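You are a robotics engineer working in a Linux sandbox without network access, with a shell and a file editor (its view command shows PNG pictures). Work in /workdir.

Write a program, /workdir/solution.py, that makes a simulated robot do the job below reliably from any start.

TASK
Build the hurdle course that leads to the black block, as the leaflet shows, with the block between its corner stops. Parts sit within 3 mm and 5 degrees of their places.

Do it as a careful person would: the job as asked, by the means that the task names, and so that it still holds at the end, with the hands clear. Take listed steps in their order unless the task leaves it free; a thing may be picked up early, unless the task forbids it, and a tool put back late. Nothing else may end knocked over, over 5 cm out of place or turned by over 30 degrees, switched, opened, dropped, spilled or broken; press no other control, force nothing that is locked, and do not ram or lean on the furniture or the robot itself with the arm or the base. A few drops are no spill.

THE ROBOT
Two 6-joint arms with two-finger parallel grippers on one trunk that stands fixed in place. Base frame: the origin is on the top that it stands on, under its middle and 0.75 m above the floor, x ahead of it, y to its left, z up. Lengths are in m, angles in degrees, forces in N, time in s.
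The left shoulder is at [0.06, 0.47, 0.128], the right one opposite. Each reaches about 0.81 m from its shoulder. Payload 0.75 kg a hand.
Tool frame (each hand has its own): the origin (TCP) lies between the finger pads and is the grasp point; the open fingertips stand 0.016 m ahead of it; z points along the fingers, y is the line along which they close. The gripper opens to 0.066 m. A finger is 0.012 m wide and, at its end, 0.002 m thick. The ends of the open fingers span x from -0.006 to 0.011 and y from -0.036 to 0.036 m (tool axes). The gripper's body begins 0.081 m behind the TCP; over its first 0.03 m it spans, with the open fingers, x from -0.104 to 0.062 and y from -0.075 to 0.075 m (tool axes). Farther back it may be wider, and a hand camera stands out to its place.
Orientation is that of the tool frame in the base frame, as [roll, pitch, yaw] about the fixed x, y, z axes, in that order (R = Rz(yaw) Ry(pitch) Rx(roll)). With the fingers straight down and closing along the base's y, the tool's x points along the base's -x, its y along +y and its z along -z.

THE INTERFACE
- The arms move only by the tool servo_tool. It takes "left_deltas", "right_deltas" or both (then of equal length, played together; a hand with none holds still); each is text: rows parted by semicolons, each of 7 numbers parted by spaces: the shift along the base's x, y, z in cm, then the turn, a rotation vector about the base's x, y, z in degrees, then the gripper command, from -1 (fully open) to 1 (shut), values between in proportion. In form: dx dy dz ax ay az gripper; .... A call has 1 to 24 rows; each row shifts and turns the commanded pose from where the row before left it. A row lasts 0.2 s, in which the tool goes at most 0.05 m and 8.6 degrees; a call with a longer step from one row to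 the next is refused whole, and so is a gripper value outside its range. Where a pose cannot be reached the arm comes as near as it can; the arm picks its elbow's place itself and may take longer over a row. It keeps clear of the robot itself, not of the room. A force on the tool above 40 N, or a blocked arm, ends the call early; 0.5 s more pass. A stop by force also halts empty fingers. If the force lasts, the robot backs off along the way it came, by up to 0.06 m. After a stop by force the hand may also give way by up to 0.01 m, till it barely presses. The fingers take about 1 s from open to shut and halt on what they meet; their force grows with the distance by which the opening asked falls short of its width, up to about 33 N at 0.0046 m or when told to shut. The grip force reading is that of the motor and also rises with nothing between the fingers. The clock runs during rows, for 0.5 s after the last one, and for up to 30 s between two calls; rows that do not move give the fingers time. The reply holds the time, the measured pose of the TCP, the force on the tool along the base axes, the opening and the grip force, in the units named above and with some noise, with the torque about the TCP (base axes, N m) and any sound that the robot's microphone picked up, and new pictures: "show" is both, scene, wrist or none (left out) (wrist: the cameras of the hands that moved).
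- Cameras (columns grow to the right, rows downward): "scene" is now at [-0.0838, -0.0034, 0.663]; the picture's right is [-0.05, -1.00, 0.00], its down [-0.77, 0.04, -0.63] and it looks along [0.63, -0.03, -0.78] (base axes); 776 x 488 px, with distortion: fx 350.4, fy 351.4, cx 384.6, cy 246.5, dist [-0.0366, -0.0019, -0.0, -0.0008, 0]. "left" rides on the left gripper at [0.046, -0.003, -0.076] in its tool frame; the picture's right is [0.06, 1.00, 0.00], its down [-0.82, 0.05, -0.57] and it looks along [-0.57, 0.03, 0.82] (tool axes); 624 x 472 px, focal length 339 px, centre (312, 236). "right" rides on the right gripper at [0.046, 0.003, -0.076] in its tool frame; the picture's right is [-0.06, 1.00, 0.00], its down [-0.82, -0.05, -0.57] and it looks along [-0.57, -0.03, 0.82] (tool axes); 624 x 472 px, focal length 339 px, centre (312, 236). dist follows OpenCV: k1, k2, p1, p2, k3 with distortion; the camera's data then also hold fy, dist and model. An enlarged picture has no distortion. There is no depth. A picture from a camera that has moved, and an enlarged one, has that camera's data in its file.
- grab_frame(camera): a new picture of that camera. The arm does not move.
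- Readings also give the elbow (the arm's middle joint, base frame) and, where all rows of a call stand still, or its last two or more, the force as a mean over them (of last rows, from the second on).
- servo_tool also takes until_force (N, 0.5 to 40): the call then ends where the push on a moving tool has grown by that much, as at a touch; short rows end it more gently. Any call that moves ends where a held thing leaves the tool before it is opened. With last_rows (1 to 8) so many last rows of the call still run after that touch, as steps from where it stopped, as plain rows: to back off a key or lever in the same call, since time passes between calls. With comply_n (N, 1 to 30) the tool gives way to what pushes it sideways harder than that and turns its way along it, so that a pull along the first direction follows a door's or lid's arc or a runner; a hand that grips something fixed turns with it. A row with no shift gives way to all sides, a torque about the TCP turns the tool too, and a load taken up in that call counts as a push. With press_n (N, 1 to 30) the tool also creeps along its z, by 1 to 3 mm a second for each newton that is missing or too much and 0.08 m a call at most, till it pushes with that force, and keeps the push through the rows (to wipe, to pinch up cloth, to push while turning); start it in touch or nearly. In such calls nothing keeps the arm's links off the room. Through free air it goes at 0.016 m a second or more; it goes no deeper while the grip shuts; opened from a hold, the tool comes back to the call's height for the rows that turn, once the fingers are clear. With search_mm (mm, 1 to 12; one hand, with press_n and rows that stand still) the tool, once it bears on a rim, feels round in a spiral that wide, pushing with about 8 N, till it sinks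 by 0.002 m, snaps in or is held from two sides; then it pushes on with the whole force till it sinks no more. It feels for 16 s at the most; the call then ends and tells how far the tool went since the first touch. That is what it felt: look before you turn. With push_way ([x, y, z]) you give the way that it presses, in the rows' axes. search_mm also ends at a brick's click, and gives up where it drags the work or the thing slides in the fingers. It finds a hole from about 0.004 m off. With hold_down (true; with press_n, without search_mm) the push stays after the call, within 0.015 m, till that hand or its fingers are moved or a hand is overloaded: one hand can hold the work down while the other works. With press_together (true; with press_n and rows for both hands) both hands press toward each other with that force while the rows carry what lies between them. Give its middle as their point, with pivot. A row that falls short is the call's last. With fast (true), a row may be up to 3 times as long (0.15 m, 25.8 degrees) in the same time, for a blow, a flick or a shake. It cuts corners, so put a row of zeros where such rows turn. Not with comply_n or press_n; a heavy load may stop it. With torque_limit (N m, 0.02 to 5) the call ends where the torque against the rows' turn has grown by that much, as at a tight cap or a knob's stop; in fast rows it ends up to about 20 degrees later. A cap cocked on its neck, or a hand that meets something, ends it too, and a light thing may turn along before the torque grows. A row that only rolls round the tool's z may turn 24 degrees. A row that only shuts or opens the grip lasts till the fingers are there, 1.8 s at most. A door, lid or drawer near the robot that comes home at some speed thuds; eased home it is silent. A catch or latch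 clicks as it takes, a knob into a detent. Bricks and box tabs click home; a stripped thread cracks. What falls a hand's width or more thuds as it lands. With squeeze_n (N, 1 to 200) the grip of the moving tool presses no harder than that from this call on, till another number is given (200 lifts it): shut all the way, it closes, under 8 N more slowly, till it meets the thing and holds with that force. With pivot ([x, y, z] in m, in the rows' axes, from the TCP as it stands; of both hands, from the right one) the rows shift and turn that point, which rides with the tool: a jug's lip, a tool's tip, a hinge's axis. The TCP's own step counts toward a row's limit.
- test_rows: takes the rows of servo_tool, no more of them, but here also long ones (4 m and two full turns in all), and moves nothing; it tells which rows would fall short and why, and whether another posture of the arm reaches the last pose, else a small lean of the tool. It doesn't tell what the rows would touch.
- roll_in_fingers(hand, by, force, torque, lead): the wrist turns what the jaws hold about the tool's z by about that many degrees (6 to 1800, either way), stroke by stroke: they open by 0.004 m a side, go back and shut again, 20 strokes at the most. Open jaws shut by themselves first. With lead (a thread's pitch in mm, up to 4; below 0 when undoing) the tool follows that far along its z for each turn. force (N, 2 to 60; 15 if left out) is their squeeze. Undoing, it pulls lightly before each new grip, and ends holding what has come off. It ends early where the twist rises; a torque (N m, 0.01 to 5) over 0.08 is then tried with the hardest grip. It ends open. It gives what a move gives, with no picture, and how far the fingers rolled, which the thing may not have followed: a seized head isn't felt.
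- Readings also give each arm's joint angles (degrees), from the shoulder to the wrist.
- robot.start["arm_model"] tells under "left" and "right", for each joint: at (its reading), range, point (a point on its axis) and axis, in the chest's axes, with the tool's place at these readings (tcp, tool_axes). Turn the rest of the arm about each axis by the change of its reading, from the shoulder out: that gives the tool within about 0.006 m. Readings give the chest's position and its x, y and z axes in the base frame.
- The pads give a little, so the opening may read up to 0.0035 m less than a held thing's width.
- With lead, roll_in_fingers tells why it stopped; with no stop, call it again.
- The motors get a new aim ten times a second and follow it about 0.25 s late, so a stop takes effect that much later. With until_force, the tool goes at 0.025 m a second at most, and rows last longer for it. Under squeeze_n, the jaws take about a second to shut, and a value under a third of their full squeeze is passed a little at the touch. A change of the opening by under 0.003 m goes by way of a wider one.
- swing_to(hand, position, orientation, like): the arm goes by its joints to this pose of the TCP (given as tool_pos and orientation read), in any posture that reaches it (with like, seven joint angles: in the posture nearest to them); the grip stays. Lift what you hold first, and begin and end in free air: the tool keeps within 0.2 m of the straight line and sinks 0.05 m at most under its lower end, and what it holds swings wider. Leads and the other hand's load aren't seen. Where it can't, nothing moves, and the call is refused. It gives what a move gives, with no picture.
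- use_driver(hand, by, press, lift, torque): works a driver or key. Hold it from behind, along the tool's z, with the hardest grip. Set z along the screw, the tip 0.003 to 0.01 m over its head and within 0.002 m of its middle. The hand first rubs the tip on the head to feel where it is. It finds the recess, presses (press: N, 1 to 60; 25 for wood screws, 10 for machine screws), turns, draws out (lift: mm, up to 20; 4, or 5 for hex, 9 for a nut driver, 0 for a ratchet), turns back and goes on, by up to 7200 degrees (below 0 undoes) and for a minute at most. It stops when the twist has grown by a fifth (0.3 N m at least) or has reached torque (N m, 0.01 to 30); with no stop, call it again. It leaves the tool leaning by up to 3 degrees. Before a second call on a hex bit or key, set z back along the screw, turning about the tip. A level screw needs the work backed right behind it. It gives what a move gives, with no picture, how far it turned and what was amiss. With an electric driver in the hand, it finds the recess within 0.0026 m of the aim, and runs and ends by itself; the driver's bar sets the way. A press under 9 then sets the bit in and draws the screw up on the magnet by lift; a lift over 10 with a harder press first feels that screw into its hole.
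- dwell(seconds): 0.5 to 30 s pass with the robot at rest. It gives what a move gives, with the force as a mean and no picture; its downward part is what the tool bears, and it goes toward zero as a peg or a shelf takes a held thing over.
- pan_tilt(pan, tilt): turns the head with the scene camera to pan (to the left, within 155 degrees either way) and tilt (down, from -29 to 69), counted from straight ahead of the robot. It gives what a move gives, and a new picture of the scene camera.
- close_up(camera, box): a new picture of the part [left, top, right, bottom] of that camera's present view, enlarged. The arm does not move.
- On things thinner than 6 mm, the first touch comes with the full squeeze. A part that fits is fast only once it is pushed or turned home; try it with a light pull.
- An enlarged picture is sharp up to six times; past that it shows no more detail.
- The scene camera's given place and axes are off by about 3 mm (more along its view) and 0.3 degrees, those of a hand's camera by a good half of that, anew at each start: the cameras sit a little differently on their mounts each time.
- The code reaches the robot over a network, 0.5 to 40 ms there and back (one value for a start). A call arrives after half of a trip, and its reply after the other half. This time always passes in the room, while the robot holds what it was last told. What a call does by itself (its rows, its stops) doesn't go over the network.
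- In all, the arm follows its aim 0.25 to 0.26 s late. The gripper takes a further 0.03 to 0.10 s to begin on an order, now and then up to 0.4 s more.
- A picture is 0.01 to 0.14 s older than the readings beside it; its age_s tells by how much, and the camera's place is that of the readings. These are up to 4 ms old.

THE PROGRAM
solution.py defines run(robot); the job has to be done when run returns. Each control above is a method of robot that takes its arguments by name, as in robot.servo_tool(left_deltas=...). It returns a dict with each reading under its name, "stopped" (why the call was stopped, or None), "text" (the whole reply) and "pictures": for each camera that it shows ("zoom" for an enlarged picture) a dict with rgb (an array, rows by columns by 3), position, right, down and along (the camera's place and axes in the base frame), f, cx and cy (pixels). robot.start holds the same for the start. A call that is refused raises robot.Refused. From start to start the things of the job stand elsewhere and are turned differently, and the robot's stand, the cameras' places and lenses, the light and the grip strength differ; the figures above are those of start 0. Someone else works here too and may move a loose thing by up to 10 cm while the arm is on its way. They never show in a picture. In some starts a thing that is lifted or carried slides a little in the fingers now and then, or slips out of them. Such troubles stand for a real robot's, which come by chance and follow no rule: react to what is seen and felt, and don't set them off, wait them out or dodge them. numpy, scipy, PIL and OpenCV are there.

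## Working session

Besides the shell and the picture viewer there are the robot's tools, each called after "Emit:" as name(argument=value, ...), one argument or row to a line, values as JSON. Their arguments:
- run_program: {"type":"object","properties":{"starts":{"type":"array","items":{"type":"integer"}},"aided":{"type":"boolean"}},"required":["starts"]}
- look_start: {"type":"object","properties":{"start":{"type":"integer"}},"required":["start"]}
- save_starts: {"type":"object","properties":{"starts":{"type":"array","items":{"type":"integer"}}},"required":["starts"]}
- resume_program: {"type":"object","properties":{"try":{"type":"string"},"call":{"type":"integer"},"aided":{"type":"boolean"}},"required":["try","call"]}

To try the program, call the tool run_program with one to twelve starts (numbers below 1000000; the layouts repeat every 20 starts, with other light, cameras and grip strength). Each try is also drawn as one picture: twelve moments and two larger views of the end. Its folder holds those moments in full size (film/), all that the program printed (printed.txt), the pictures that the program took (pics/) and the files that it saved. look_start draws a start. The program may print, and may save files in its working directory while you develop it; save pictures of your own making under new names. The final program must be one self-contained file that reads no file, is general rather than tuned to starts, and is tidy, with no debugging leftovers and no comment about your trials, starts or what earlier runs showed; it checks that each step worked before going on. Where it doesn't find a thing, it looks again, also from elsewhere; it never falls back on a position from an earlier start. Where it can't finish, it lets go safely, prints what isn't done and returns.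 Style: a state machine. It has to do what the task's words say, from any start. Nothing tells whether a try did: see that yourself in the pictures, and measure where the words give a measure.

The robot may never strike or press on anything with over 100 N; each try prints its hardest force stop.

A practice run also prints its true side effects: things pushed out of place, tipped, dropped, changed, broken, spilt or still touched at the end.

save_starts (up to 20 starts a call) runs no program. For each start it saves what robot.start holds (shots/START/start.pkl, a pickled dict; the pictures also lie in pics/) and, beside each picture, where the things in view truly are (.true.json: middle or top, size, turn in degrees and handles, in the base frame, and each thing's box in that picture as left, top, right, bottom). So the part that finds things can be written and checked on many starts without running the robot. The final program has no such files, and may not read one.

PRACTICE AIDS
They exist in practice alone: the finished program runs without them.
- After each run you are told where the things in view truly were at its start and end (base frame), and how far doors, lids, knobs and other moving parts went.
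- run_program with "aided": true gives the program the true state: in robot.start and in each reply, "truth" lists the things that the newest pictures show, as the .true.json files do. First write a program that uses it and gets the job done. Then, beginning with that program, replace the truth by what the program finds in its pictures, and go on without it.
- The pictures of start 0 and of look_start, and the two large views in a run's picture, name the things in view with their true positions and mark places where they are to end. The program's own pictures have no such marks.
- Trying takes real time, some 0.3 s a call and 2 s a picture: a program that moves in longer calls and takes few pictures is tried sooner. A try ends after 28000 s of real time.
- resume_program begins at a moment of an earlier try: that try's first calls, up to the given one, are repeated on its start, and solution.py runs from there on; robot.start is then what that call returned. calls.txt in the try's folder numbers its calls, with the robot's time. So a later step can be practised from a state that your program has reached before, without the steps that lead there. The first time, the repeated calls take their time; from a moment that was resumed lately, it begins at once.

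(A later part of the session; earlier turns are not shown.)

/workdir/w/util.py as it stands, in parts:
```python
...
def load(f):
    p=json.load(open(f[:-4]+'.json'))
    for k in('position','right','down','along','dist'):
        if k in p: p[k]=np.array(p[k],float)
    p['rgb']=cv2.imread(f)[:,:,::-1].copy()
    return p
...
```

```bash
cd /workdir && cat src/a_geometry.py src/c_vision.py
```

```text
"""Builds the hurdle course of the leaflet with two arms.

The course plate is the measuring gauge: the head camera and both arms are calibrated on its
holes and markings. Parts are found by fitting their outlines, carried over in one or more
collision-checked grasps, measured in the hand, seated by feel and then checked by eye.
All poses are 4x4 matrices in the base frame, lengths in m and angles in rad.
"""
import itertools
from dataclasses import dataclass, field
from enum import Enum, auto

import cv2
import numpy as np
from scipy.spatial import ConvexHull
from scipy.spatial.transform import Rotation

MM = 1e-3
DEG = np.pi / 180
UP = np.array([0.0, 0.0, 1.0])


# ---------------------------------------------------------------- poses and solids

def pose(position=(0, 0, 0), rotation=None):
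    result = np.eye(4)
    result[:3, 3] = position
    if rotation is not None:
        result[:3, :3] = rotation
    return result


def turn(axis, angle):
    """The pose that turns about the x, y or z axis (0, 1 or 2)."""
    i, j = (axis + 1) % 3, (axis + 2) % 3
    result = np.eye(4)
    result[i, i] = result[j, j] = np.cos(angle)
    result[j, i] = np.sin(angle)
    result[i, j] = -result[j, i]
    return result


def inverse(frame):
    return pose(-frame[:3, :3].T @ frame[:3, 3], frame[:3, :3].T)


def apply(frame, points):
    return np.asarray(points) @ frame[:3, :3].T + frame[:3, 3]


def unit(vectors):
    return vectors / (np.linalg.norm(vectors, axis=-1, keepdims=True) + 1e-12)


def spin(vector):
    return Rotation.from_rotvec(vector).as_matrix()


def spin_between(start, end):
    """The rotation vector, in the outer frame's axes, from one pose to another."""
    return Rotation.from_matrix(end[:3, :3] @ start[:3, :3].T).as_rotvec()


def angle_between(a, b):
    return float(np.arccos(np.clip(unit(np.asarray(a)) @ unit(np.asarray(b)), -1, 1)))


def nudged(frame, step, centre=(0, 0, 0)):
    """The frame turned by step[:3] about its own point centre and shifted by step[3:]."""
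    rotation = spin(step[:3]) @ frame[:3, :3]
    return pose(apply(frame, centre) + step[3:] - rotation @ centre, rotation)


def difference(start, end, centre=(0, 0, 0)):
    """The step for which nudged(start, step, centre) is end."""
    return np.r_[spin_between(start, end), apply(end, centre) - apply(start, centre)]


def shifted(frame, shift):
    return pose(shift) @ frame


def upright_turn(direction):
    """The smallest turn that makes a direction point up."""
    direction = unit(np.asarray(direction, float))
    axis = np.cross(direction, UP)
    axis = unit(axis) if np.linalg.norm(axis) > 1e-6 else np.array([1.0, 0.0, 0.0])
    return pose(rotation=spin(axis * angle_between(direction, UP)))


class Solid:
    """A convex piece: the hull of some points, with its edges rounded outward by a radius."""

    def __init__(self, points, radius=0.0, coloured=True):
        self.points, self.radius, self.coloured = np.asarray(points, float), radius, coloured
        hull = ConvexHull(self.points)
        self.planes = np.unique(hull.equations.round(7), axis=0)
        edges = [(sorted(set(corners) & set(hull.simplices[other])), face, other)
                 for face, corners in enumerate(hull.simplices) for other in hull.neighbors[face]
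                 if other > face and hull.equations[face, :3] @ hull.equations[other, :3] < 0.99999]
        self.ends = self.points[[edge[0] for edge in edges]]
        self.sides = hull.equations[[edge[1:] for edge in edges]]

    def pierced(self, eye, points, margin=0.0):
        """Where the rays eye -> points enter the piece, in ray lengths (inf where they miss)."""
        room = 0.55 * self.radius + margin - (self.planes[:, :3] @ eye + self.planes[:, 3])
        slope = (points - eye) @ self.planes[:, :3].T
        cut = room / np.where(abs(slope) < 1e-12, 1e-12, slope)
        enter = np.where(slope <= -1e-12, cut, -np.inf).max(1)
        leave = np.where(slope > -1e-12, cut, np.inf).min(1)
        return np.where((enter < leave) & (leave > 0), enter, np.inf)

    def rim(self, eye, spacing):
        """Points on the outline as seen from eye, with their outward directions."""
        facing = self.sides[..., :3] @ eye + self.sides[..., 3] > 0
        chosen = facing[:, 0] != facing[:, 1]
        start, run = self.ends[chosen, 0], self.ends[chosen, 1] - self.ends[chosen, 0]
        outward = unit(np.cross(run, start - eye))
        outward *= np.sign(((start - self.points.mean(0)) * outward).sum(1))[:, None]
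        seen = np.linalg.norm(np.cross(run, unit(start + run / 2 - eye)), axis=1)
        count = np.floor(seen / spacing + 0.6).astype(int)
        edge = np.repeat(np.arange(len(count)), count)
        share = (np.arange(len(edge)) - (np.cumsum(count) - count)[edge] + 0.7) / (count[edge] + 0.4)
        return start[edge] + run[edge] * share[:, None] + outward[edge] * self.radius, outward[edge]


def box_points(low, high):
    return np.array(list(itertools.product(*zip(low, high))), float)


def block_solid(low, high, radius=0.0):
    """A box given in mm."""
    return Solid(box_points(np.add(low, radius), np.subtract(high, radius)) * MM, radius * MM)


def round_points(profile, sides=28):
    """A turned shape about z from (height, radius) pairs in mm."""
    angles = np.arange(sides) * 2 * np.pi / sides
    return np.array([(r * np.cos(a), r * np.sin(a), z) for z, r in profile for a in angles]) * MM


class Shape:
    """A part's body, made of convex pieces. Marks are colour borders on its surface."""

    def __init__(self, colour, solids, marks=None):
        self.colour, self.solids, self.marks = colour, solids, marks
        signs = box_points((-1, -1, -1), (1, 1, 1)) / np.sqrt(3)
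        self.corners = [(s.points[:, None] + signs * s.radius).reshape(-1, 3) if s.radius else s.points
                        for s in solids]
        self.hull = np.vstack(self.corners)
        self.hull = self.hull[ConvexHull(self.hull).vertices]
        self.centre = (self.hull.min(0) + self.hull.max(0)) / 2
        self.size = np.linalg.norm(self.hull - self.centre, axis=1).max()

    def outline(self, eye, spacing):
        """Points where the part's colour ends as seen from eye, with the directions out of it."""
        found = []
        for solid in self.solids:
            if solid.coloured:
                points, outward = solid.rim(eye, spacing)
                free = np.ones(len(points), bool)
                for other in self.solids:
                    if other is not solid:
                        free &= np.isinf(other.pierced(eye, points + outward * 0.25 * MM))
                found.append((points[free], outward[free]))
        if self.marks is not None:
            points, outward, normals = self.marks
            facing = (unit(eye - points) * normals).sum(1) > 0.45
            found.append((points[facing], outward[facing]))
        return np.vstack([f[0] for f in found]), np.vstack([f[1] for f in found])

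    def lowest(self, frame):
        return apply(frame, self.hull)[:, 2].min()


# ---------------------------------------------------------------- pictures

HUES = {'orange': (20, 8.5, 0.50), 'yellow': (48, 8, 0.55), 'green': (118, 38, 0.26),
        'blue': (220, 18, 0.36), 'purple': (272, 28, 0.22), 'red': (3, 11, 0.40),
        'wood': (34, 12, 0.19)}


def sample(image, pixels):
    """Bilinear samples of an image at pixels (..., 2); zero outside it."""
    flat = pixels.reshape(-1, 2).astype(np.float32)
    padded = np.vstack([flat, np.zeros((-len(flat) % 1024, 2), np.float32)]).reshape(-1, 1024, 2)
    values = cv2.remap(image, padded, None, cv2.INTER_LINEAR, borderMode=cv2.BORDER_CONSTANT)
    return values.reshape((-1,) + image.shape[2:])[:len(flat)].reshape(pixels.shape[:-1] + image.shape[2:])


def ramp(values, middle, width):
    return np.clip((values - middle) / width + 0.5, 0, 1)


def told_pose(picture):
    """The camera's pose as the robot tells it."""
    u, _, v = np.linalg.svd(np.stack([picture['right'], picture['down'], picture['along']], 1))
    return pose(picture['position'], u @ v)


def white_of(picture):
    """The colour that the table cloth has in a picture."""
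    pixels = picture['rgb'].reshape(-1, 3).astype(np.float32)
    pale = pixels[(pixels.max(1) > 70) & (pixels.max(1) < 252) & (pixels.min(1) > 0.62 * pixels.max(1))]
    if len(pale) < 500:
        return np.full(3, 180.0)
    return np.median(pale / pale.mean(1, keepdims=True), 0) * np.percentile(pale.mean(1), 90)


class View:
    """A picture without distortion, with the camera's pose and the solids that hide things in it."""

    def __init__(self, picture, frame, white, screens=(), slack=0.2 * MM):
        self.rgb = cv2.GaussianBlur(picture['rgb'].astype(np.float32), (0, 0), 0.8) / np.float32(white)
        self.focal, self.middle = picture['f'], np.array([picture['cx'], picture['cy']]) - 0.5
        self.frame, self.screens, self.slack = frame, list(screens), slack
        self.height, self.width = self.rgb.shape[:2]
        self.grey = self.rgb.mean(2)
        self.maps = {}

    @property
    def eye(self):
        return self.frame[:3, 3]

    def pixels_of(self, local):
        return local[..., :2] / np.maximum(local[..., 2:], 1e-3) * self.focal + self.middle

    def project(self, points):
        return self.pixels_of(apply(inverse(self.frame), points))

    def ground(self, pixels, height):
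        """The points at a height that the pixels show."""
        flat = (np.asarray(pixels, float) - self.middle) / self.focal
        rays = np.concatenate([flat, np.ones_like(flat[..., :1])], -1) @ self.frame[:3, :3].T
        return self.eye + rays * ((height - self.eye[2]) / np.minimum(rays[..., 2:], -1e-3))

    def scale_at(self, point):
        """Pixels to the metre at a point."""
        return self.focal / max((point - self.eye) @ self.frame[:3, 2], 0.02)

    def shows(self, points, border=3, margin=1.0 * MM):
        """Which points lie in the picture and not behind a screen."""
        local = apply(inverse(self.frame), points)
        pixels = self.pixels_of(local)
        seen = (local[:, 2] > 0.015) & (pixels > border).all(1)
        seen &= (pixels < np.array([self.width, self.height]) - 1 - border).all(1)
        for solid, frame in self.screens:
            into = inverse(frame)
            seen &= solid.pierced(apply(into, self.eye), apply(into, points), margin) > 0.995
        return seen

    def colour(self, name):
        """How surely each pixel has the named colour, 0 to 1."""
        if name not in self.maps:
            if 'hsv' not in self.maps:
                self.maps['hsv'] = cv2.cvtColor(self.rgb, cv2.COLOR_RGB2HSV)
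            hue, saturation, value = cv2.split(self.maps['hsv'])
            if name == 'black':
                sure = ramp(-value, -0.25, 0.12) * ramp(-saturation * value, -0.075, 0.04)
            else:
                middle, spread, least = HUES[name]
                sure = ramp(-abs((hue - middle + 180) % 360 - 180), -spread, spread * 0.5)
                sure = sure * ramp(saturation, least, 0.14) * ramp(saturation * value, 0.045, 0.03)
            self.maps[name] = sure.astype(np.float32)
        return self.maps[name]


def across(view, points, outward):
    """Pixels of points and the unit directions in the picture that lead outward from them."""
    pixels = view.project(points)
    along = view.project(points + np.cross(outward, unit(points - view.eye)) * 1e-4) - pixels
    normals = unit(along[:, ::-1] * [-1, 1])
    out = view.project(points + outward * 1e-4) - pixels
    return pixels, normals * np.sign((normals * out).sum(1))[:, None]


def profiles(image, pixels, normals, offsets):
    lines = pixels[:, None] + normals[:, None] * offsets[..., None]
    sideways = (normals[:, ::-1] * [-1, 1])[:, None]
    return sum(sample(image, lines + sideways * k) for k in (-1, 0, 1)) / 3


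def summit(values, index):
    """The fraction of a step by which each row's peak lies beside its index."""
    rows = np.arange(len(values))
    before, at, after = values[rows, index - 1], values[rows, index], values[rows, index + 1]
    return np.clip(0.5 * (before - after) / np.minimum(before - 2 * at + after, -1e-9), -1, 1)


def colour_edges(view, colour, pixels, normals, reach):
    """Offsets along the normals to where a colour ends, and which of them were found."""
    band = int(np.clip(reach / 3, 3, 8))
    steps = np.arange(-np.ceil(reach) - band, np.ceil(reach) + band + 1)
    sums = np.cumsum(profiles(view.colour(colour), pixels, normals, steps[None]), 1)
    inside = (sums[:, band:-band] - sums[:, :-2 * band]) / band
    drop = inside - (sums[:, 2 * band:] - sums[:, band:-band]) / band
    places = steps[band:-band] + 0.5
    best = (drop * np.exp(-0.5 * (places / reach) ** 2)).argmax(1)
    found = drop[np.arange(len(best)), best] > 0.4
    fine = places[best][:, None] + np.arange(-4, 4.1, 0.5)
    colours = profiles(view.rgb, pixels, normals, fine)
    contrast = np.linalg.norm(colours[:, 4:] - colours[:, :-4], axis=2)
    peak = contrast[:, 1:-1].argmax(1) + 1
    offsets = fine[np.arange(len(peak)), peak + 2] + 0.5 * summit(contrast, peak)
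    ends = pixels + normals * offsets[:, None]
    found &= (ends > 5).all(1) & (ends < np.array([view.width, view.height]) - 6).all(1)
    return offsets, found


def pixel_gradients(view, points, normals):
    """How many pixels each point moves along its normal for a metre's shift in the outer frame."""
    local = apply(inverse(view.frame), points)
    slope = np.c_[normals, -(normals * local[:, :2]).sum(1) / local[:, 2]] * (view.focal / local[:, 2:])
    return slope @ view.frame[:3, :3].T


# ---------------------------------------------------------------- fitting a part's outline

@dataclass
class Fit:
    frame: np.ndarray
    match: float = 0.0
    count: int = 0
    matches: list = field(default_factory=list)
    spread: np.ndarray = field(default_factory=lambda: np.ones(6))


def outline_evidence(shape, frame, view, reach):
    """Outline points of the posed shape that a view shows, and the edges found near them."""
    points, outward = shape.outline(apply(inverse(frame), view.eye), max(1.2 * MM, shape.size / 25))
    placed = apply(frame, points)
    seen = view.shows(placed, border=6)
    if seen.sum() < 4:
        return None
    points, placed = points[seen], placed[seen]
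    pixels, normals = across(view, placed, outward[seen] @ frame[:3, :3].T)
    scale = view.focal / apply(inverse(view.frame), placed)[:, 2]
    offsets, found = colour_edges(view, shape.colour, pixels, normals, max(reach * np.median(scale), 2))
    return points, pixels + normals * offsets[:, None], normals, scale, found


def fit_part(shape, guess, views, sigma, reaches=(4, 3, 2, 1.2, 0.8, 0.6), prior=None):
    """Fits a shape's pose to its outline in the views; sigma is the doubt about the prior pose."""
    frame, prior = guess, guess if prior is None else prior
    stiffness = np.diag(1 / np.square(sigma))
    result = Fit(guess)
    for reach in np.array(reaches) * MM:
        evidence = [(view, outline_evidence(shape, frame, view, reach)) for view in views]
        for _ in range(3):
            normal, pull = stiffness.copy(), stiffness @ difference(frame, prior, shape.centre)
            hits, counts = [], []
            for view, seen in evidence:
                if seen is None:
                    hits.append(0)
                    counts.append(0)
                    continue
                points, ends, normals, scale, found = seen
                placed = apply(frame, points)
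                gap = ((ends - view.project(placed)) * normals).sum(1) / scale
                slope = pixel_gradients(view, placed, normals) / scale[:, None]
                rows = np.c_[np.cross(placed - apply(frame, shape.centre), slope), slope, normals]
                trust = np.where(found, 1 / (1 + (gap / (0.35 * reach)) ** 2), 0)
                trust *= min(1.0, 30 / len(gap)) / (0.15 * MM) ** 2
                square, side = rows.T @ (rows * trust[:, None]), rows.T @ (trust * gap)
                loose = square[:6, 6:] @ np.linalg.inv(square[6:, 6:] + np.eye(2) / view.slack ** 2)
                normal += square[:6, :6] - loose @ square[6:, :6]
                pull += side[:6] - loose @ side[6:]
                hits.append(int((found & (abs(gap) < 0.55 * MM + view.slack)).sum()))
                counts.append(len(gap))
            frame = nudged(frame, np.linalg.solve(normal, pull), shape.centre)
        result = Fit(frame, sum(hits) / max(sum(counts), 1), sum(hits),
                     [hit / max(count, 1) for hit, count in zip(hits, counts)],
                     np.sqrt(np.diag(np.linalg.inv(normal))))
    return result


def silhouette(shape, frame, view, zoom=1.0, origin=(0, 0), size=None):
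    """The mask of the posed shape's coloured pieces, in a window of the view."""
    mask = np.zeros(size or (view.height, view.width), np.uint8)
    for solid, corners in zip(shape.solids, shape.corners):
        if solid.coloured:
            pixels = np.clip((view.project(apply(frame, corners)) - origin) * zoom, -4000, 4000)
            cv2.fillConvexPoly(mask, cv2.convexHull((pixels * 16).astype(np.int32)), 1, shift=4)
    return mask


def match_silhouettes(shape, view, frames, mask, wander):
    """Slides each posed silhouette over a colour mask; gives (score, moved pose), best first."""
    centre = apply(frames[0], shape.centre)
    scale = view.scale_at(centre)
    zoom = min(1.0, 1 / (scale * max(0.7 * MM, shape.size / 40)))
    half = int(shape.size * 1.25 * scale * zoom) + 4
    spare = int(wander * scale * zoom) + 1
    middle = view.project(centre)
    warp = np.c_[np.eye(2) * zoom, half + spare - middle * zoom]
    window = cv2.warpAffine(cv2.GaussianBlur(mask, (0, 0), 0.4 / zoom), warp, (2 * (half + spare) + 1,) * 2)
    scored = []
    for frame in frames:
        point = apply(frame, shape.centre)
        body = silhouette(shape, frame, view, zoom, view.project(point) - half / zoom, (2 * half + 1,) * 2)
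        halo = cv2.dilate(body, np.ones((7, 7), np.uint8))
        inside = cv2.matchTemplate(window, body.astype(np.float32), cv2.TM_CCORR)
        around = cv2.matchTemplate(window, halo.astype(np.float32), cv2.TM_CCORR)
        _, score, _, place = cv2.minMaxLoc(inside / (body.sum() + 1.5 * (around - inside) + 1))
        there = view.ground(middle + (np.array(place) - spare) / zoom, point[2])
        scored.append((score, shifted(frame, there - point)))
    return sorted(scored, key=lambda entry: -entry[0])


# ---------------------------------------------------------------- the plate as a gauge

def plate_marks():
    """Edge points of the plate's holes and print, their outward directions and their mark's number."""
    square = np.array([(-1, -1), (1, -1), (1, 1), (-1, 1)])
    polygons = [np.array(hole) + square * HOLE_HALF for hole in HOLES]
    polygons += [np.array([0, 121.47 - 14.02 * k]) + square * [1.08, 3.94] for k in range(13)]
    polygons += [np.array([(6.66, -59.8), (-6.66, -59.8), (0, -73.56)])]
    points, outward, numbers = [], [], []
    for number, polygon in enumerate(polygons):
        for start, end in zip(polygon, np.roll(polygon, -1, 0)):
            length = np.linalg.norm(end - start)
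            for share in (0.2, 0.4, 0.6, 0.8) if length > 10 else (0.3, 0.7) if length > 5 else (0.5,):
                points.append([*(start + (end - start) * share) * MM, PLATE_TOP])
                outward.append([(end - start)[1] / length, (start - end)[0] / length, 0])
                numbers.append(number)
    return np.array(points), np.array(outward), np.array(numbers)


MARK_POINTS, MARK_OUTWARD, MARK_NUMBERS = plate_marks()


def mark_edges(view, plate, reach):
    """The plate's mark points that a view shows, with the dark-to-light edges found near them."""
    points = apply(plate, MARK_POINTS)
    pixels = view.project(points)
    along = view.project(points + np.cross(UP, MARK_OUTWARD) @ plate[:3, :3].T * 1e-4) - pixels
    normals = unit(along[:, ::-1] * [-1, 1])
    normals *= np.sign((normals * (view.project(points + MARK_OUTWARD @ plate[:3, :3].T * 1e-4)
                                   - pixels)).sum(1))[:, None]
    steps = np.arange(-reach - 2, reach + 2.01, 0.5)
    grey = profiles(view.grey, pixels, normals, steps[None])
    rise, places = grey[:, 4:] - grey[:, :-4], steps[2:-2]
    best = (rise * np.exp(-0.5 * (places / reach) ** 2))[:, 1:-1].argmax(1) + 1
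    rows = np.arange(len(best))
    found = rise[rows, best] > np.maximum(0.12 * grey[rows, best + 4], 0.03)
    found &= rise[rows, best] >= np.maximum(rise[rows, best - 1], rise[rows, best + 1])
    seen = view.shows(points, border=reach + 3, margin=1.5 * MM)
    ends = pixels + normals * (places[best] + 0.5 * summit(rise, best))[:, None]
    return seen, seen & found, ends, normals


@dataclass
class Sighting:
    """A camera pose measured on the plate; weight is the inverse covariance of its difference()."""
    frame: np.ndarray
    weight: np.ndarray
    count: int
    match: float


def sight_plate(views, plate, sigma, reaches=(8, 5, 3, 2, 2)):
    """Measures the pose of a camera from its views of the plate. The views keep their old pose."""
    prior = frame = views[0].frame
    stiffness = np.diag(1 / np.square(sigma))
    points = apply(plate, MARK_POINTS)
    for reach in reaches:
        for view in views:
            view.frame = frame
        evidence = [mark_edges(view, plate, reach) for view in views]
        for _ in range(3):
            weight, pull, count = np.zeros((6, 6)), np.zeros(6), 0
            for view, (_, found, ends, normals) in zip(views, evidence):
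                view.frame = frame
                gap = ((ends - view.project(points)) * normals).sum(1)[found]
                slope = -pixel_gradients(view, points[found], normals[found])
                rows = np.c_[np.cross(points[found] - view.eye, slope), slope]
                trust = 1 / (1 + (gap / (0.25 * reach)) ** 2) / 0.6 ** 2
                weight += rows.T @ (rows * trust[:, None])
                pull += rows.T @ (trust * gap)
                count += int((abs(gap) < 1).sum())
            frame = nudged(frame, np.linalg.solve(weight + stiffness,
                                                  pull + stiffness @ difference(frame, prior)))
    for view in views:
        view.frame = prior
    return Sighting(frame, weight, count, count / max(sum(seen.sum() for seen, *_ in evidence), 1))


def darkness(view, width):
    """How much darker than its surroundings each pixel is, for marks under width pixels wide."""
    around = cv2.morphologyEx(view.grey, cv2.MORPH_CLOSE, np.ones((width, width), np.uint8))
    return (np.clip((around - view.grey) / (around + 0.03) - 0.1, 0, 0.3) * (around > 0.22)).astype(np.float32)


def mark_probes():
    """Points in and just outside the plate's marks, with weights that reward dark marks."""
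    points = np.vstack([MARK_POINTS - MARK_OUTWARD * np.where(MARK_NUMBERS < len(HOLES), 2.5, 1)[:, None] * MM,
                        MARK_POINTS + MARK_OUTWARD * 4.5 * MM])
    return points[::2], np.repeat([1.0, -1.0], len(MARK_POINTS))[::2]


def search_camera(view, plate, sigma, rng):
    """A rough camera pose, near the view's, that puts the plate's marks on dark spots."""
    probes, weights = mark_probes()
    local = apply(inverse(view.frame), apply(plate, probes))
    dark = darkness(view, 45)
    steps = rng.normal(size=(4000, 6)) * sigma
    for stage, blur in enumerate((4, 3, 2, 1.5, 1)):
        moved = local @ spin(steps[:, :3]).transpose(0, 2, 1) + steps[:, None, 3:]
        scores = sample(cv2.GaussianBlur(dark, (0, 0), blur), view.pixels_of(moved)) @ weights
        best = steps[np.argsort(-scores)[:25]]
        steps = np.vstack([best, np.repeat(best, 40, 0) + rng.normal(size=(1000, 6)) * sigma * 0.3 * 0.7 ** stage])
    return view.frame @ inverse(pose(best[0, 3:], spin(best[0, :3])))
```

```bash
cd /workdir && cat solution.py; for f in w/kin0.py w/util.py w/tile.py w/t5.py w/t6.py w/t9.py w/t13.py w/t10.py w/t11.py; do echo "#### $f"; cat $f; done
```

```text
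import numpy as np, cv2, pickle, time, os, sys
sys.path.insert(0,'/workdir/w')
from kin0 import *
def proj(p,X):
    d=np.array(X)-p['position']; z=d@p['along']; x=d@p['right']/z; y=d@p['down']/z
    r=x*x+y*y; k=p.get('dist',[0,0]); s=1+k[0]*r+k[1]*r*r
    return p['cx']+p['f']*x*s, p['cy']+p['f']*y*s
LOG=[]
def run(robot):
    def rec(tag,r,**k):
        d=dict(r); d['tag']=tag; d.update(k); LOG.append(d); return r
    def park(h): robot.swing_to(hand=h,position=[0.1,0.72*(1 if h=='left' else -1),0.28],orientation=[180,0,180+(60 if h=='left' else -60)])
    park('left'); park('right')
    r=rec('scene',robot.pan_tilt(pan=0,tilt=52)); p=r['pictures']['scene']; truth=r['truth']
    def zoom(tag,X,w,p=p,cam='scene',**k):
        u,v=proj(p,X); H,W=p['rgb'].shape[:2]; h=w*H/W
        u=np.clip(u,w,W-w); v=np.clip(v,h,H-h)
        return rec(tag,robot.close_up(camera=cam,box=[int(u-w),int(v-h),int(u+w),int(v+h)]),**k)
    zoom('plate',[0.31,0.0,0.018],130)
    zoom('wide',[0.35,0.33,0.018],160); zoom('wide',[0.35,-0.36,0.018],160)
    for t in truth:
        if t['name'] in('corner stop','block','hurdle post','striped bar','start cone'):
            zoom('part',t['centre'],64,thing=t)
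    done=0
    for t in truth:
        c=np.array(t['centre'])
        loose=(t['name']=='corner stop' and t['tilt']>10) or t['name']=='start cone' or (t['name']=='hurdle post' and t['size'][2]<0.07)
        if not loose: continue
        h='left' if c[1]>0.05 else 'right'
        for da in(-0.6,0.6):
            d=c-SH[h]; a=np.arctan2(d[1],d[0])+da; e=np.array([np.cos(a),np.sin(a),0])
            T=np.eye(4); T[:3,:3]=Rz(a)@Ry(np.pi-0.2); T[:3,3]=c-e*0.06; T[2,3]=0.15 if h=='left' else 0.11
            q=ik(h,T)
            if q is None or (q<LO+0.05).any() or (q>HI-0.05).any() or q[2]<0.4: continue
            try:
                up=T[:3,3]+[0,0,0.08]
                robot.swing_to(hand=h,position=list(up),orientation=list(Rot.from_matrix(T[:3,:3]).as_euler('xyz',degrees=True)),like=list(np.insert(np.degrees(q*SG[h]),2,0)))
            except robot.Refused as e:
                continue
            r=rec('hand',robot.servo_tool(**{h+'_deltas':'0 0 -4 0 0 0 -1;0 0 -4 0 0 0 -1;0 0 0 0 0 0 -1'},show='wrist'),hand=h,thing=t)
            zoom('hzoom',c,90,r['pictures'][h],h,hand=h,thing=t)
            robot.servo_tool(**{h+'_deltas':'0 0 4 0 0 0 -1;0 0 4 0 0 0 -1;0 0 4 0 0 0 -1'})
        park(h)
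    pickle.dump(LOG,open('log.pkl','wb'))
#### w/kin0.py
import numpy as np
from scipy.spatial.transform import Rotation as Rot
def Rz(a): c,s=np.cos(a),np.sin(a); return np.array([[c,-s,0],[s,c,0],[0,0,1.]])
def Ry(a): c,s=np.cos(a),np.sin(a); return np.array([[c,0,s],[0,1,0],[-s,0,c]])
def Rx(a): c,s=np.cos(a),np.sin(a); return np.array([[1,0,0],[0,c,-s],[0,s,c]])
SH={'left':np.array([0.06,0.47,0.128]),'right':np.array([0.06,-0.47,0.128])}
SG={'left':np.array([-1,1,1,-1,1,-1.]),'right':np.ones(6)}
A,B,L2,L3=0.05955,0.3,0.3,0.1997
def fk(h,q):
    R1=Rz(q[0]); R2=R1@Ry(q[1]); R3=R2@Ry(q[2]); R=R3@Rz(q[3])@Ry(q[4])@Rz(q[5])
    T=np.eye(4); T[:3,:3]=R; T[:3,3]=SH[h]+R2@[A,0,B]+R3[:,2]*L2+R[:,2]*L3
    return T
def ik(h,T):
    w=T[:3,3]-L3*T[:3,2]-SH[h]; q1=np.arctan2(w[1],w[0]); r=np.hypot(w[0],w[1]); d=np.linalg.norm(w); L1=np.hypot(A,B)
    c=(d*d-L1*L1-L2*L2)/(2*L1*L2)
    if abs(c)>1: return None
    e=np.arccos(c); a=np.arctan2(r,w[2])-np.arctan2(L2*np.sin(e),L1+L2*c); o=np.arctan2(A,B)
    q2=a-o; q3=e+o
    M=(Rz(q1)@Ry(q2+q3)).T@T[:3,:3]
    return np.array([q1,q2,q3,np.arctan2(M[1,2],M[0,2]),np.arccos(np.clip(M[2,2],-1,1)),np.arctan2(M[2,1],-M[2,0])])
def qread(h,r): return np.radians(np.delete(r[h+'_joint angles'],2))*SG[h]
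def Tread(h,r):
    T=np.eye(4); T[:3,:3]=Rot.from_euler('xyz',r[h+'_orientation'],degrees=True).as_matrix(); T[:3,3]=r[h+'_tool_pos']; return T
LO=np.radians([-175,-104,2,-175,-105,-175]); HI=np.radians([175,70,178,175,126,175])
#### w/util.py
import json,cv2,numpy as np,pickle,glob
np.set_printoptions(precision=4,suppress=True,linewidth=170)
def load(f):
    p=json.load(open(f[:-4]+'.json'))
    for k in('position','right','down','along','dist'):
        if k in p: p[k]=np.array(p[k],float)
    p['rgb']=cv2.imread(f)[:,:,::-1].copy()
    return p
def back(p,u,v,z):
    d=p['along']+p['right']*(u-p['cx'])/p['f']+p['down']*(v-p['cy'])/p['f']
    return p['position']+d*(z-p['position'][2])/d[2]
def last(): return sorted(glob.glob('/workdir/runs/*'))[-1]
#### w/tile.py
import sys,cv2,numpy as np
# usage: tile.py out ncols scale files...
out=sys.argv[1]; n=int(sys.argv[2]); sc=float(sys.argv[3]); fs=sys.argv[4:]
ims=[cv2.imread(f) for f in fs]
H=max(i.shape[0] for i in ims); W=max(i.shape[1] for i in ims)
T=[]
for f,i in zip(fs,ims):
    c=np.zeros((H,W,3),np.uint8); c[:i.shape[0],:i.shape[1]]=i
    c=cv2.resize(c,None,fx=sc,fy=sc,interpolation=cv2.INTER_AREA if sc<1 else cv2.INTER_CUBIC)
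    cv2.putText(c,f.split('/')[-1][:-4],(4,14),0,0.5,(0,255,255),1)
    T.append(c)
while len(T)%n: T.append(np.zeros_like(T[0]))
cv2.imwrite(out,np.vstack([np.hstack(T[k:k+n]) for k in range(0,len(T),n)]))
#### w/t5.py
from util import *
from vis0 import *
from kin0 import *
from scipy.optimize import least_squares
res=pickle.load(open('cal2.pkl','rb'))
def grav(h,q):
    R1=Rz(q[0]); R2=R1@Ry(q[1]); R3=R2@Ry(q[2]); R4=R3@Rz(q[3]); R5=R4@Ry(q[4]); R=R5@Rz(q[5])
    el=R2@[A,0,B]; w=el+R3[:,2]*L2
    ms=[(0.8,el*0.7,1),(0.35,el+R3[:,2]*0.1,2),(0.45,el+R3[:,2]*0.24,3),(0.12,w+R[:,2]*0.045,4),(0.6,w+R@[-0.015,0,0.085],5)]
    ax=[np.array([0,0,1.]),R1[:,1],R1[:,1],R3[:,2],R4[:,1],R[:,2]]; pt=[0*el,0*el,el,w,w,w]
    return np.array([sum(ax[j]@np.cross(c-pt[j],[0,0,-9.81*m]) for m,c,k in ms if k>=j) for j in range(6)])
if __name__=='__main__':
  for run,out in res.items():
    for h in('left','right'):
        O=[o for o in out if o['h']==h and o['n']>100]
        E=np.degrees([o['qt']-o['qf'] for o in O]); C=np.degrees([o['qc']-o['qf'] for o in O]); G=np.array([grav(h,o['qf']) for o in O])
        dq=np.sign(np.diff([O[0]['qf']]+[o['qf'] for o in O],axis=0))
        print(run,h)
        for j in range(6):
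            Aa=np.c_[np.ones(len(O)),G[:,j],dq[:,j]]; x=np.linalg.lstsq(Aa,E[:,j],rcond=None)[0]; y=np.linalg.lstsq(Aa,C[:,j],rcond=None)[0]
            print('  j',j,'err',x.round(2),'res %.2f'%np.std(Aa@x-E[:,j]),' track',y.round(2),'res %.2f'%np.std(Aa@y-C[:,j]),'G',G[:,j].min().round(2),G[:,j].max().round(2))
        Xs=np.array([o['X'][:3,3] for o in O]); Rs=np.array([o['Tt'][:3,:3].T for o in O])
        Aa=np.vstack([np.c_[np.eye(3),R] for R in Rs]); x=np.linalg.lstsq(Aa,Xs.ravel(),rcond=None)[0]; print('  X',x,np.std(Aa@x-Xs.ravel()))
#### w/t6.py
from t5 import *
def chain(h,q,x):
    # general link errors: 6 dof after base and after every joint
    T=np.eye(4); T[:3,3]=SH[h]; 
    def rot(R,t=(0,0,0)):
        M=np.eye(4); M[:3,:3]=R; M[:3,3]=t; return M
    Ls=[rot(Rz(q[0])),rot(Ry(q[1])),rot(Ry(q[2]),[A,0,B]),rot(Rz(q[3]),[0,0,L2]),rot(Ry(q[4])),rot(Rz(q[5]))]
    T=T@expm(x[0])
    for k,M in enumerate(Ls): T=T@M@expm(x[k+1])
    return T@rot(np.eye(3),[0,0,L3])
for run,out in res.items():
    for h in('left','right'):
        O=[o for o in out if o['h']==h and o['n']>100]
        G=np.array([grav(h,o['qf']) for o in O]); dq=np.sign(np.diff([O[0]['qf']]+[o['qf'] for o in O],axis=0))
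        X0=np.mean([logm(o['X']) for o in O],0)
        TT=[o['Ttrue']@o['X']@inv(expm(X0)) for o in O]
        def model(x,i,mode):
            q=O[i]['qf']+x[:6]
            if 'g' in mode: q=q+x[6:12]*G[i]/[1,7,3.5,.3,.3,.05]
            if 'b' in mode: q=q+x[12:18]*dq[i]
            l=np.zeros((7,6))
            if 'B' in mode: l[0]=x[18:24]*[1,1,1,.3,.3,.3]
            if 'L' in mode: l[1:]=x[30:66].reshape(6,6)*[.5,.5,.5,.1,.1,.1]
            T=chain(h,q,l)
            if 'X' in mode: T=T@expm(x[24:30]*[1,1,1,.2,.2,.2])
            return T
        for mode in('','BX','BXg','BXgb','BXgbL'):
            def f(x):
                r=[]
                for i in range(len(O)):
                    T=model(x,i,mode); r.append(np.r_[(T-TT[i])[:3,3]/0.0005,Rot.from_matrix(T[:3,:3]@TT[i][:3,:3].T).as_rotvec()/0.003])
                return np.r_[np.ravel(r),x/0.02]
            x=np.zeros(66)
            for it in range(3):
                r=f(x); J=np.array([(f(x+e*1e-5)-r)/1e-5 for e in np.eye(66)]).T; x-=np.linalg.lstsq(J,r,rcond=None)[0]
            r=f(x)[:-66].reshape(-1,6)
            print(run,h,mode.ljust(6),(r.std(0)*[.5,.5,.5,.17,.17,.17]).round(2))
            if mode=='BXgb': print('    off',np.degrees(x[:6]).round(2),'g',np.degrees(x[6:12]).round(2),'b',np.degrees(x[12:18]).round(2),'\n    B',np.degrees(x[18:21]).round(2),(x[21:24]*300).round(1),'X',np.degrees(x[24:27]).round(2),(x[27:30]*200).round(1))
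#### w/t9.py
from util import *
HOLES=[(0,142.2)];HOLE_HALF=6.06;PLATE_TOP=.018
exec(open('/workdir/src/a_geometry.py').read()); exec(open('/workdir/src/c_vision.py').read())
def peg(w,l,c):
    return Solid(np.vstack([box_points((-w,-w,-l+c),(w,w,0.5)),box_points((-w+c,-w+c,-l),(w-c,w-c,-l+.1))])*MM)
def stop(p):
    w,l,c,o,a,h,r=p  # peg half, peg len, chamfer, outer, inner, height, radius
    return Shape('orange',[peg(w,l,c),block_solid((-o,-o,0),(28-o,a,h),r),block_solid((-o,-o,0),(a,28-o,h),r)])
def cone(p):
    w,l,c,h1,h2,rt=p
    return Shape('purple',[peg(w,l,c),Solid(round_points([(0,13),(h1,13),(h2,rt)]))])
def post(p):
    w,l,c,h,d,g0,g1,r=p
    S=[peg(w,l,c),block_solid((-9,-9,0),(9,9,h-d),r)]
    for s in(-1,1):
        S.append(Solid(np.array([(x,s*y,z) for x in(-9+r,9-r) for y,z in[(9-r,h-d-3),(9-r,h-r),(g1+r*.4,h-r),(g0+r*.4,h-d-r),(g0,h-d-3)]])*MM,r*MM))
    return Shape('green',S)
P0={'corner stop':(stop,[5.7,11,1,6,6,16,1]),'start cone':(cone,[5.7,11,1,15,35,3]),'hurdle post':(post,[5.7,11,1,48,4.5,2.5,7,.6])}
def draw(sh,fr,v,out):
    im=(v.rgb[:,:,::-1]*170).clip(0,255).astype('u1').copy(); pts,_=sh.outline(apply(inverse(fr),v.eye),0.7*MM); px=v.project(apply(fr,pts))
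    for u in px: cv2.circle(im,(int(u[0]*16),int(u[1]*16)),10,(0,255,0),-1,cv2.LINE_AA,4)
    c=px.mean(0).astype(int); out.append(cv2.getRectSubPix(im,(260,260),tuple(map(float,c))))
if __name__=='__main__':
  T=[];obs={k:[] for k in P0}
  for s in(6,9,10,18):
    L=pickle.load(open(f'/workdir/runs/006_start{s}/log.pkl','rb'))
    for i,r in enumerate(L):
        if r['tag']!='hzoom': continue
        t=r['thing']; mk,p=P0[t['name']]; sh=mk(p); pic=r['pictures']['zoom']
        v=View(pic,told_pose(pic),white_of(L[i-1]['pictures'][r['hand']]))
        tilt=t['tilt']
        downs={'corner stop':[(-.45,-.45,.77),(0,0,-1),(0,0,1)],'start cone':[(0,0,1),(.91,0,-.41),(.64,.64,-.41),(.84,.35,-.41),(.84,-.35,-.41)],'hurdle post':[(0,0,1)]}[t['name']]
        fr=[turn(2,a*DEG)@upright_turn(d) for d in downs for a in range(0,360,10)]
        fr=[shifted(f,np.array(t['centre'])-apply(f,sh.centre)) for f in fr]
        c=match_silhouettes(sh,v,fr,v.colour(sh.colour),0.02)
        best=max((fit_part(sh,f,[v],[.15,.15,.2,.01,.01,.01],(3,2,2,1.2,.8,.6,.4)) for sc,f in c[:6]),key=lambda f:f.match)
        print(s,i,t['name'],'%.2f %.2f'%(c[0][0],best.match),'tilt %d %.0f'%(tilt,angle_between(best.frame[:3,2],UP)/DEG),end=' | ')
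        draw(sh,best.frame,v,T); obs[t['name']].append((v,best.frame,best.match))
  while len(T)%8: T.append(T[0]*0)
  cv2.imwrite('a.png',cv2.resize(np.vstack([np.hstack(T[k:k+8]) for k in range(0,len(T),8)]),None,fx=.85,fy=.85,interpolation=cv2.INTER_AREA))
  pickle.dump(obs,open('obs.pkl','wb'))
#### w/t13.py
from t9 import *
import kin0
HOLES=[(0,142.2)]+[(s*59,y) for y in(96.2,36.2,-23.8) for s in(-1,1)]+[(s*58.95,y) for y in(-75.2,-140.4) for s in(-1,1)]
exec(open('/workdir/src/c_vision.py').read())
def hand(w):
    S=[]
    for s in(-1,1):
        sec=[(16,-1,5,0,2),(6,-6,10,0,6),(-45,-29,33,0,30),(-58,-34,37,0,32),(-81,-30,33,0,26)]
        S.append(Solid(np.array([(x,s*(w/2+y),z) for z,x0,x1,y0,y1 in sec for x in(x0,x1) for y in(y0,y1)])*MM))
    S+=[block_solid((-36,-75,-115),(38,75,-81)),block_solid((-104,-24,-140),(-30,24,-84)),block_solid((38,-11,-100),(66,11,-72)),block_solid((-40,-38,-225),(40,38,-115))]
    return S
L=pickle.load(open('/workdir/runs/004_start0/log.pkl','rb'))
T=[]; fr=None
for k,n in((0,4),(2,6),(4,9),(6,11)):
    pic=load(f'/workdir/runs/004_start0/pics/{n:03d}_zoom.png'); v=View(pic,told_pose(pic),white_of(pic)); plate=pose((.33,.05,0))
    if fr is None:
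        v.frame=search_camera(v,plate,np.array([.005]*6),np.random.default_rng(0)); S=sight_plate([v],plate,[.01]*6); fr=S.frame; print(S.count)
    v.frame=fr
    H=kin0.fk('right',kin0.qread('right',L[k])+np.radians([0.07,-0.07,0.58,0.26,-0.63,-1.61]))
    im=(np.sqrt(v.rgb[:,:,::-1].clip(0))*230).clip(0,255).astype('u1').copy()
    for s in hand(66):
        cv2.polylines(im,[cv2.convexHull((v.project(apply(H,s.points))*16).astype('i4'))],True,(0,255,0),1,cv2.LINE_AA,4)
    T.append(im[:,180:620] if n!=4 else im[:,180:620])
for n,w in((73,50),(75,16.5)):
    pic=load(f'/workdir/runs/004_start0/pics/{n:03d}_right.png'); X=pose((.0464,.0027,-.0761),spin([-0.4693,-0.4964,1.5745])); v=View(pic,X,white_of(pic))
    im=(np.sqrt(v.rgb[:,:,::-1].clip(0))*230).clip(0,255).astype('u1').copy()
    for s in hand(w)[:2]:
        for a,b in s.ends:
            P=a+(b-a)*np.linspace(0,1,30)[:,None]; P=P[apply(inverse(X),P)[:,2]>0.008]
            if len(P): cv2.polylines(im,[(v.project(P)*16).astype('i4')],False,(0,255,0),1,cv2.LINE_AA,4)
    T.append(np.pad(im[:,92:532],((0,15),(0,0),(0,0))))
cv2.imwrite('a.png',cv2.resize(np.vstack([np.hstack(T[k:k+3]) for k in range(0,6,3)]),None,fx=1.25,fy=1.25))
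#### w/t10.py
from t9 import *
obs=pickle.load(open('obs.pkl','rb'))
def gaps(sh,fr,v):
    pts,ends,n,sc,found=outline_evidence(sh,fr,v,0.8*MM)
    g=((ends-v.project(apply(fr,pts)))*n).sum(1)/sc/MM
    return np.where(found,np.minimum(abs(g),0.5),0.5)
for name,(mk,p) in P0.items():
    O=[[v,f] for v,f,m in obs[name] if m>0.84]; p=np.array(p,float)
    def cost(p,keep=False):
        sh=mk(p); c=[]
        for o in O:
            f=fit_part(sh,o[1],[o[0]],[.15,.15,.2,.01,.01,.01],(.8,.5)).frame
            if keep:o[1]=f
            c.append(np.mean(gaps(sh,f,o[0])**2))
        return np.mean(c)
    for st in(.4,.3,.2,.15,.12):
        for k in range(len(p)):
            c0=cost(p,True); e=np.eye(len(p))[k]*st; a,b=cost(p-e),cost(p+e)
            cur=a+b-2*c0
            p=p+e*(np.clip(.5*(a-b)/cur,-1.5,1.5) if cur>0 else np.sign(a-b))
        print(name,p.round(2),np.sqrt(cost(p)).round(3))
#### w/t11.py
from t9 import *
HOLES=[(0,142.2)]+[(s*59,y) for y in(96.2,36.2,-23.8) for s in(-1,1)]+[(s*58.95,y) for y in(-75.2,-140.4) for s in(-1,1)]
exec(open('/workdir/src/c_vision.py').read())
rows=[]
for s,c in((6,(.28,-.05)),(9,(.33,0)),(10,(.28,0)),(18,(.33,.05))):
    L=pickle.load(open(f'/workdir/runs/006_start{s}/log.pkl','rb'))
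    pic=L[1]['pictures']['zoom']; wh=white_of(L[0]['pictures']['scene']); v=View(pic,told_pose(pic),wh); plate=pose((*c,0))
    v.frame=search_camera(v,plate,np.array([.005]*3+[.005]*3),np.random.default_rng(0))
    S=sight_plate([v],plate,[.02]*6); print(s,S.count,S.match,difference(told_pose(pic),S.frame),np.sqrt(np.diag(np.linalg.inv(S.weight))))
    ys=c[1]+0.68-np.arange(1360)/1000; xs=c[0]+0.36-np.arange(560)/1000; Y,X=np.meshgrid(ys,xs); P=np.stack([X,Y,X*0+0.008],-1)
    ims=[sample(View(L[k]['pictures']['zoom'],S.frame,wh).rgb,View(L[k]['pictures']['zoom'],S.frame,wh).project(P)) for k in(2,3)]
    rows.append((np.where((Y>c[1])[...,None],*ims)[:,:,::-1]*190).clip(0,255).astype('u1'))
cv2.imwrite('a.png',np.vstack(rows[:3]))
```

View /workdir/start0/pics/000_scene.png

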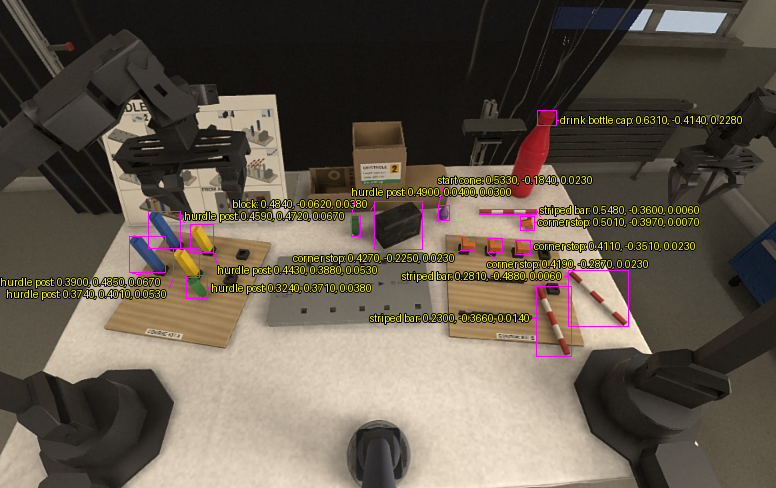

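```bash
cd /workdir && ls shots/0/pics; python - <<'E'
import json
t=json.load(open('shots/0/pics/000_scene.true.json'))
t=t if isinstance(t,list) else t.get('things',t)
for x in t: print(x)
E
cat runs/006_start6/printed.txt | tail -30
```

```text
000_left.json
000_left.png
000_left.true.json
000_right.json
000_right.png
000_right.true.json
000_scene.json
000_scene.png
000_scene.true.json
{'name': 'corner stop', 'centre': [0.427, -0.225, 0.023], 'size': [0.028, 0.028, 0.027], 'yaw': -97.0, 'tilt': 0, 'foot_top_z': [0.009, 0.036], 'box': [461, 237, 475, 250]}
{'name': 'corner stop', 'centre': [0.419, -0.287, 0.023], 'size': [0.028, 0.028, 0.027], 'yaw': -97.0, 'tilt': 0, 'foot_top_z': [0.009, 0.036], 'box': [487, 238, 502, 252]}
{'name': 'corner stop', 'centre': [0.411, -0.351, 0.023], 'size': [0.028, 0.028, 0.027], 'yaw': -97.0, 'tilt': 0, 'foot_top_z': [0.009, 0.036], 'box': [515, 240, 530, 254]}
{'name': 'corner stop', 'centre': [0.501, -0.397, 0.007], 'size': [0.028, 0.028, 0.027], 'yaw': -27.0, 'tilt': 40, 'foot_top_z': [-0.016, 0.03], 'box': [520, 216, 534, 230]}
{'name': 'block', 'centre': [0.484, -0.062, 0.038], 'size': [0.051, 0.104, 0.076], 'yaw': -154.0, 'tilt': 0, 'foot_top_z': [0.0, 0.076], 'box': [374, 201, 422, 249]}
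{'name': 'hurdle post', 'centre': [0.459, 0.472, 0.067], 'size': [0.018, 0.018, 0.115], 'yaw': -101.0, 'tilt': 0, 'foot_top_z': [0.009, 0.124], 'box': [148, 211, 180, 248]}
{'name': 'hurdle post', 'centre': [0.39, 0.485, 0.067], 'size': [0.018, 0.018, 0.115], 'yaw': -101.0, 'tilt': 0, 'foot_top_z': [0.009, 0.124], 'box': [129, 236, 165, 272]}
{'name': 'striped bar', 'centre': [0.23, -0.366, 0.014], 'size': [0.012, 0.15, 0.012], 'yaw': 93.0, 'tilt': 9, 'foot_top_z': [0.007, 0.021], 'box': [536, 286, 571, 356]}
{'name': 'hurdle post', 'centre': [0.443, 0.388, 0.053], 'size': [0.018, 0.018, 0.087], 'yaw': -101.0, 'tilt': 0, 'foot_top_z': [0.009, 0.096], 'box': [190, 224, 213, 252]}
{'name': 'hurdle post', 'centre': [0.374, 0.401, 0.053], 'size': [0.018, 0.018, 0.087], 'yaw': -101.0, 'tilt': 0, 'foot_top_z': [0.009, 0.096], 'box': [173, 248, 199, 277]}
{'name': 'striped bar', 'centre': [0.281, -0.488, 0.006], 'size': [0.012, 0.15, 0.012], 'yaw': 117.0, 'tilt': 171, 'foot_top_z': [-0.001, 0.013], 'box': [568, 270, 628, 326]}
{'name': 'hurdle post', 'centre': [0.49, 0.04, 0.03], 'size': [0.018, 0.018, 0.059], 'yaw': 174.0, 'tilt': 0, 'foot_top_z': [0.0, 0.059], 'box': [351, 215, 360, 236]}
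{'name': 'hurdle post', 'centre': [0.324, 0.371, 0.038], 'size': [0.018, 0.018, 0.059], 'yaw': 137.0, 'tilt': 0, 'foot_top_z': [0.008, 0.067], 'box': [186, 275, 207, 298]}
{'name': 'striped bar', 'centre': [0.548, -0.36, 0.006], 'size': [0.012, 0.15, 0.012], 'yaw': -2.0, 'tilt': 0, 'foot_top_z': [0.0, 0.012], 'box': [479, 209, 536, 214]}
{'name': 'start cone', 'centre': [0.533, -0.184, 0.023], 'size': [0.026, 0.026, 0.046], 'yaw': -164.0, 'tilt': 0, 'foot_top_z': [0.0, 0.046], 'box': [438, 205, 449, 220]}
{'name': 'drink bottle cap', 'centre': [0.631, -0.414, 0.228], 'size': [0.034, 0.034, 0.02], 'yaw': -65.0, 'tilt': 0, 'foot_top_z': [0.218, 0.238], 'box': [537, 110, 556, 125]}
```

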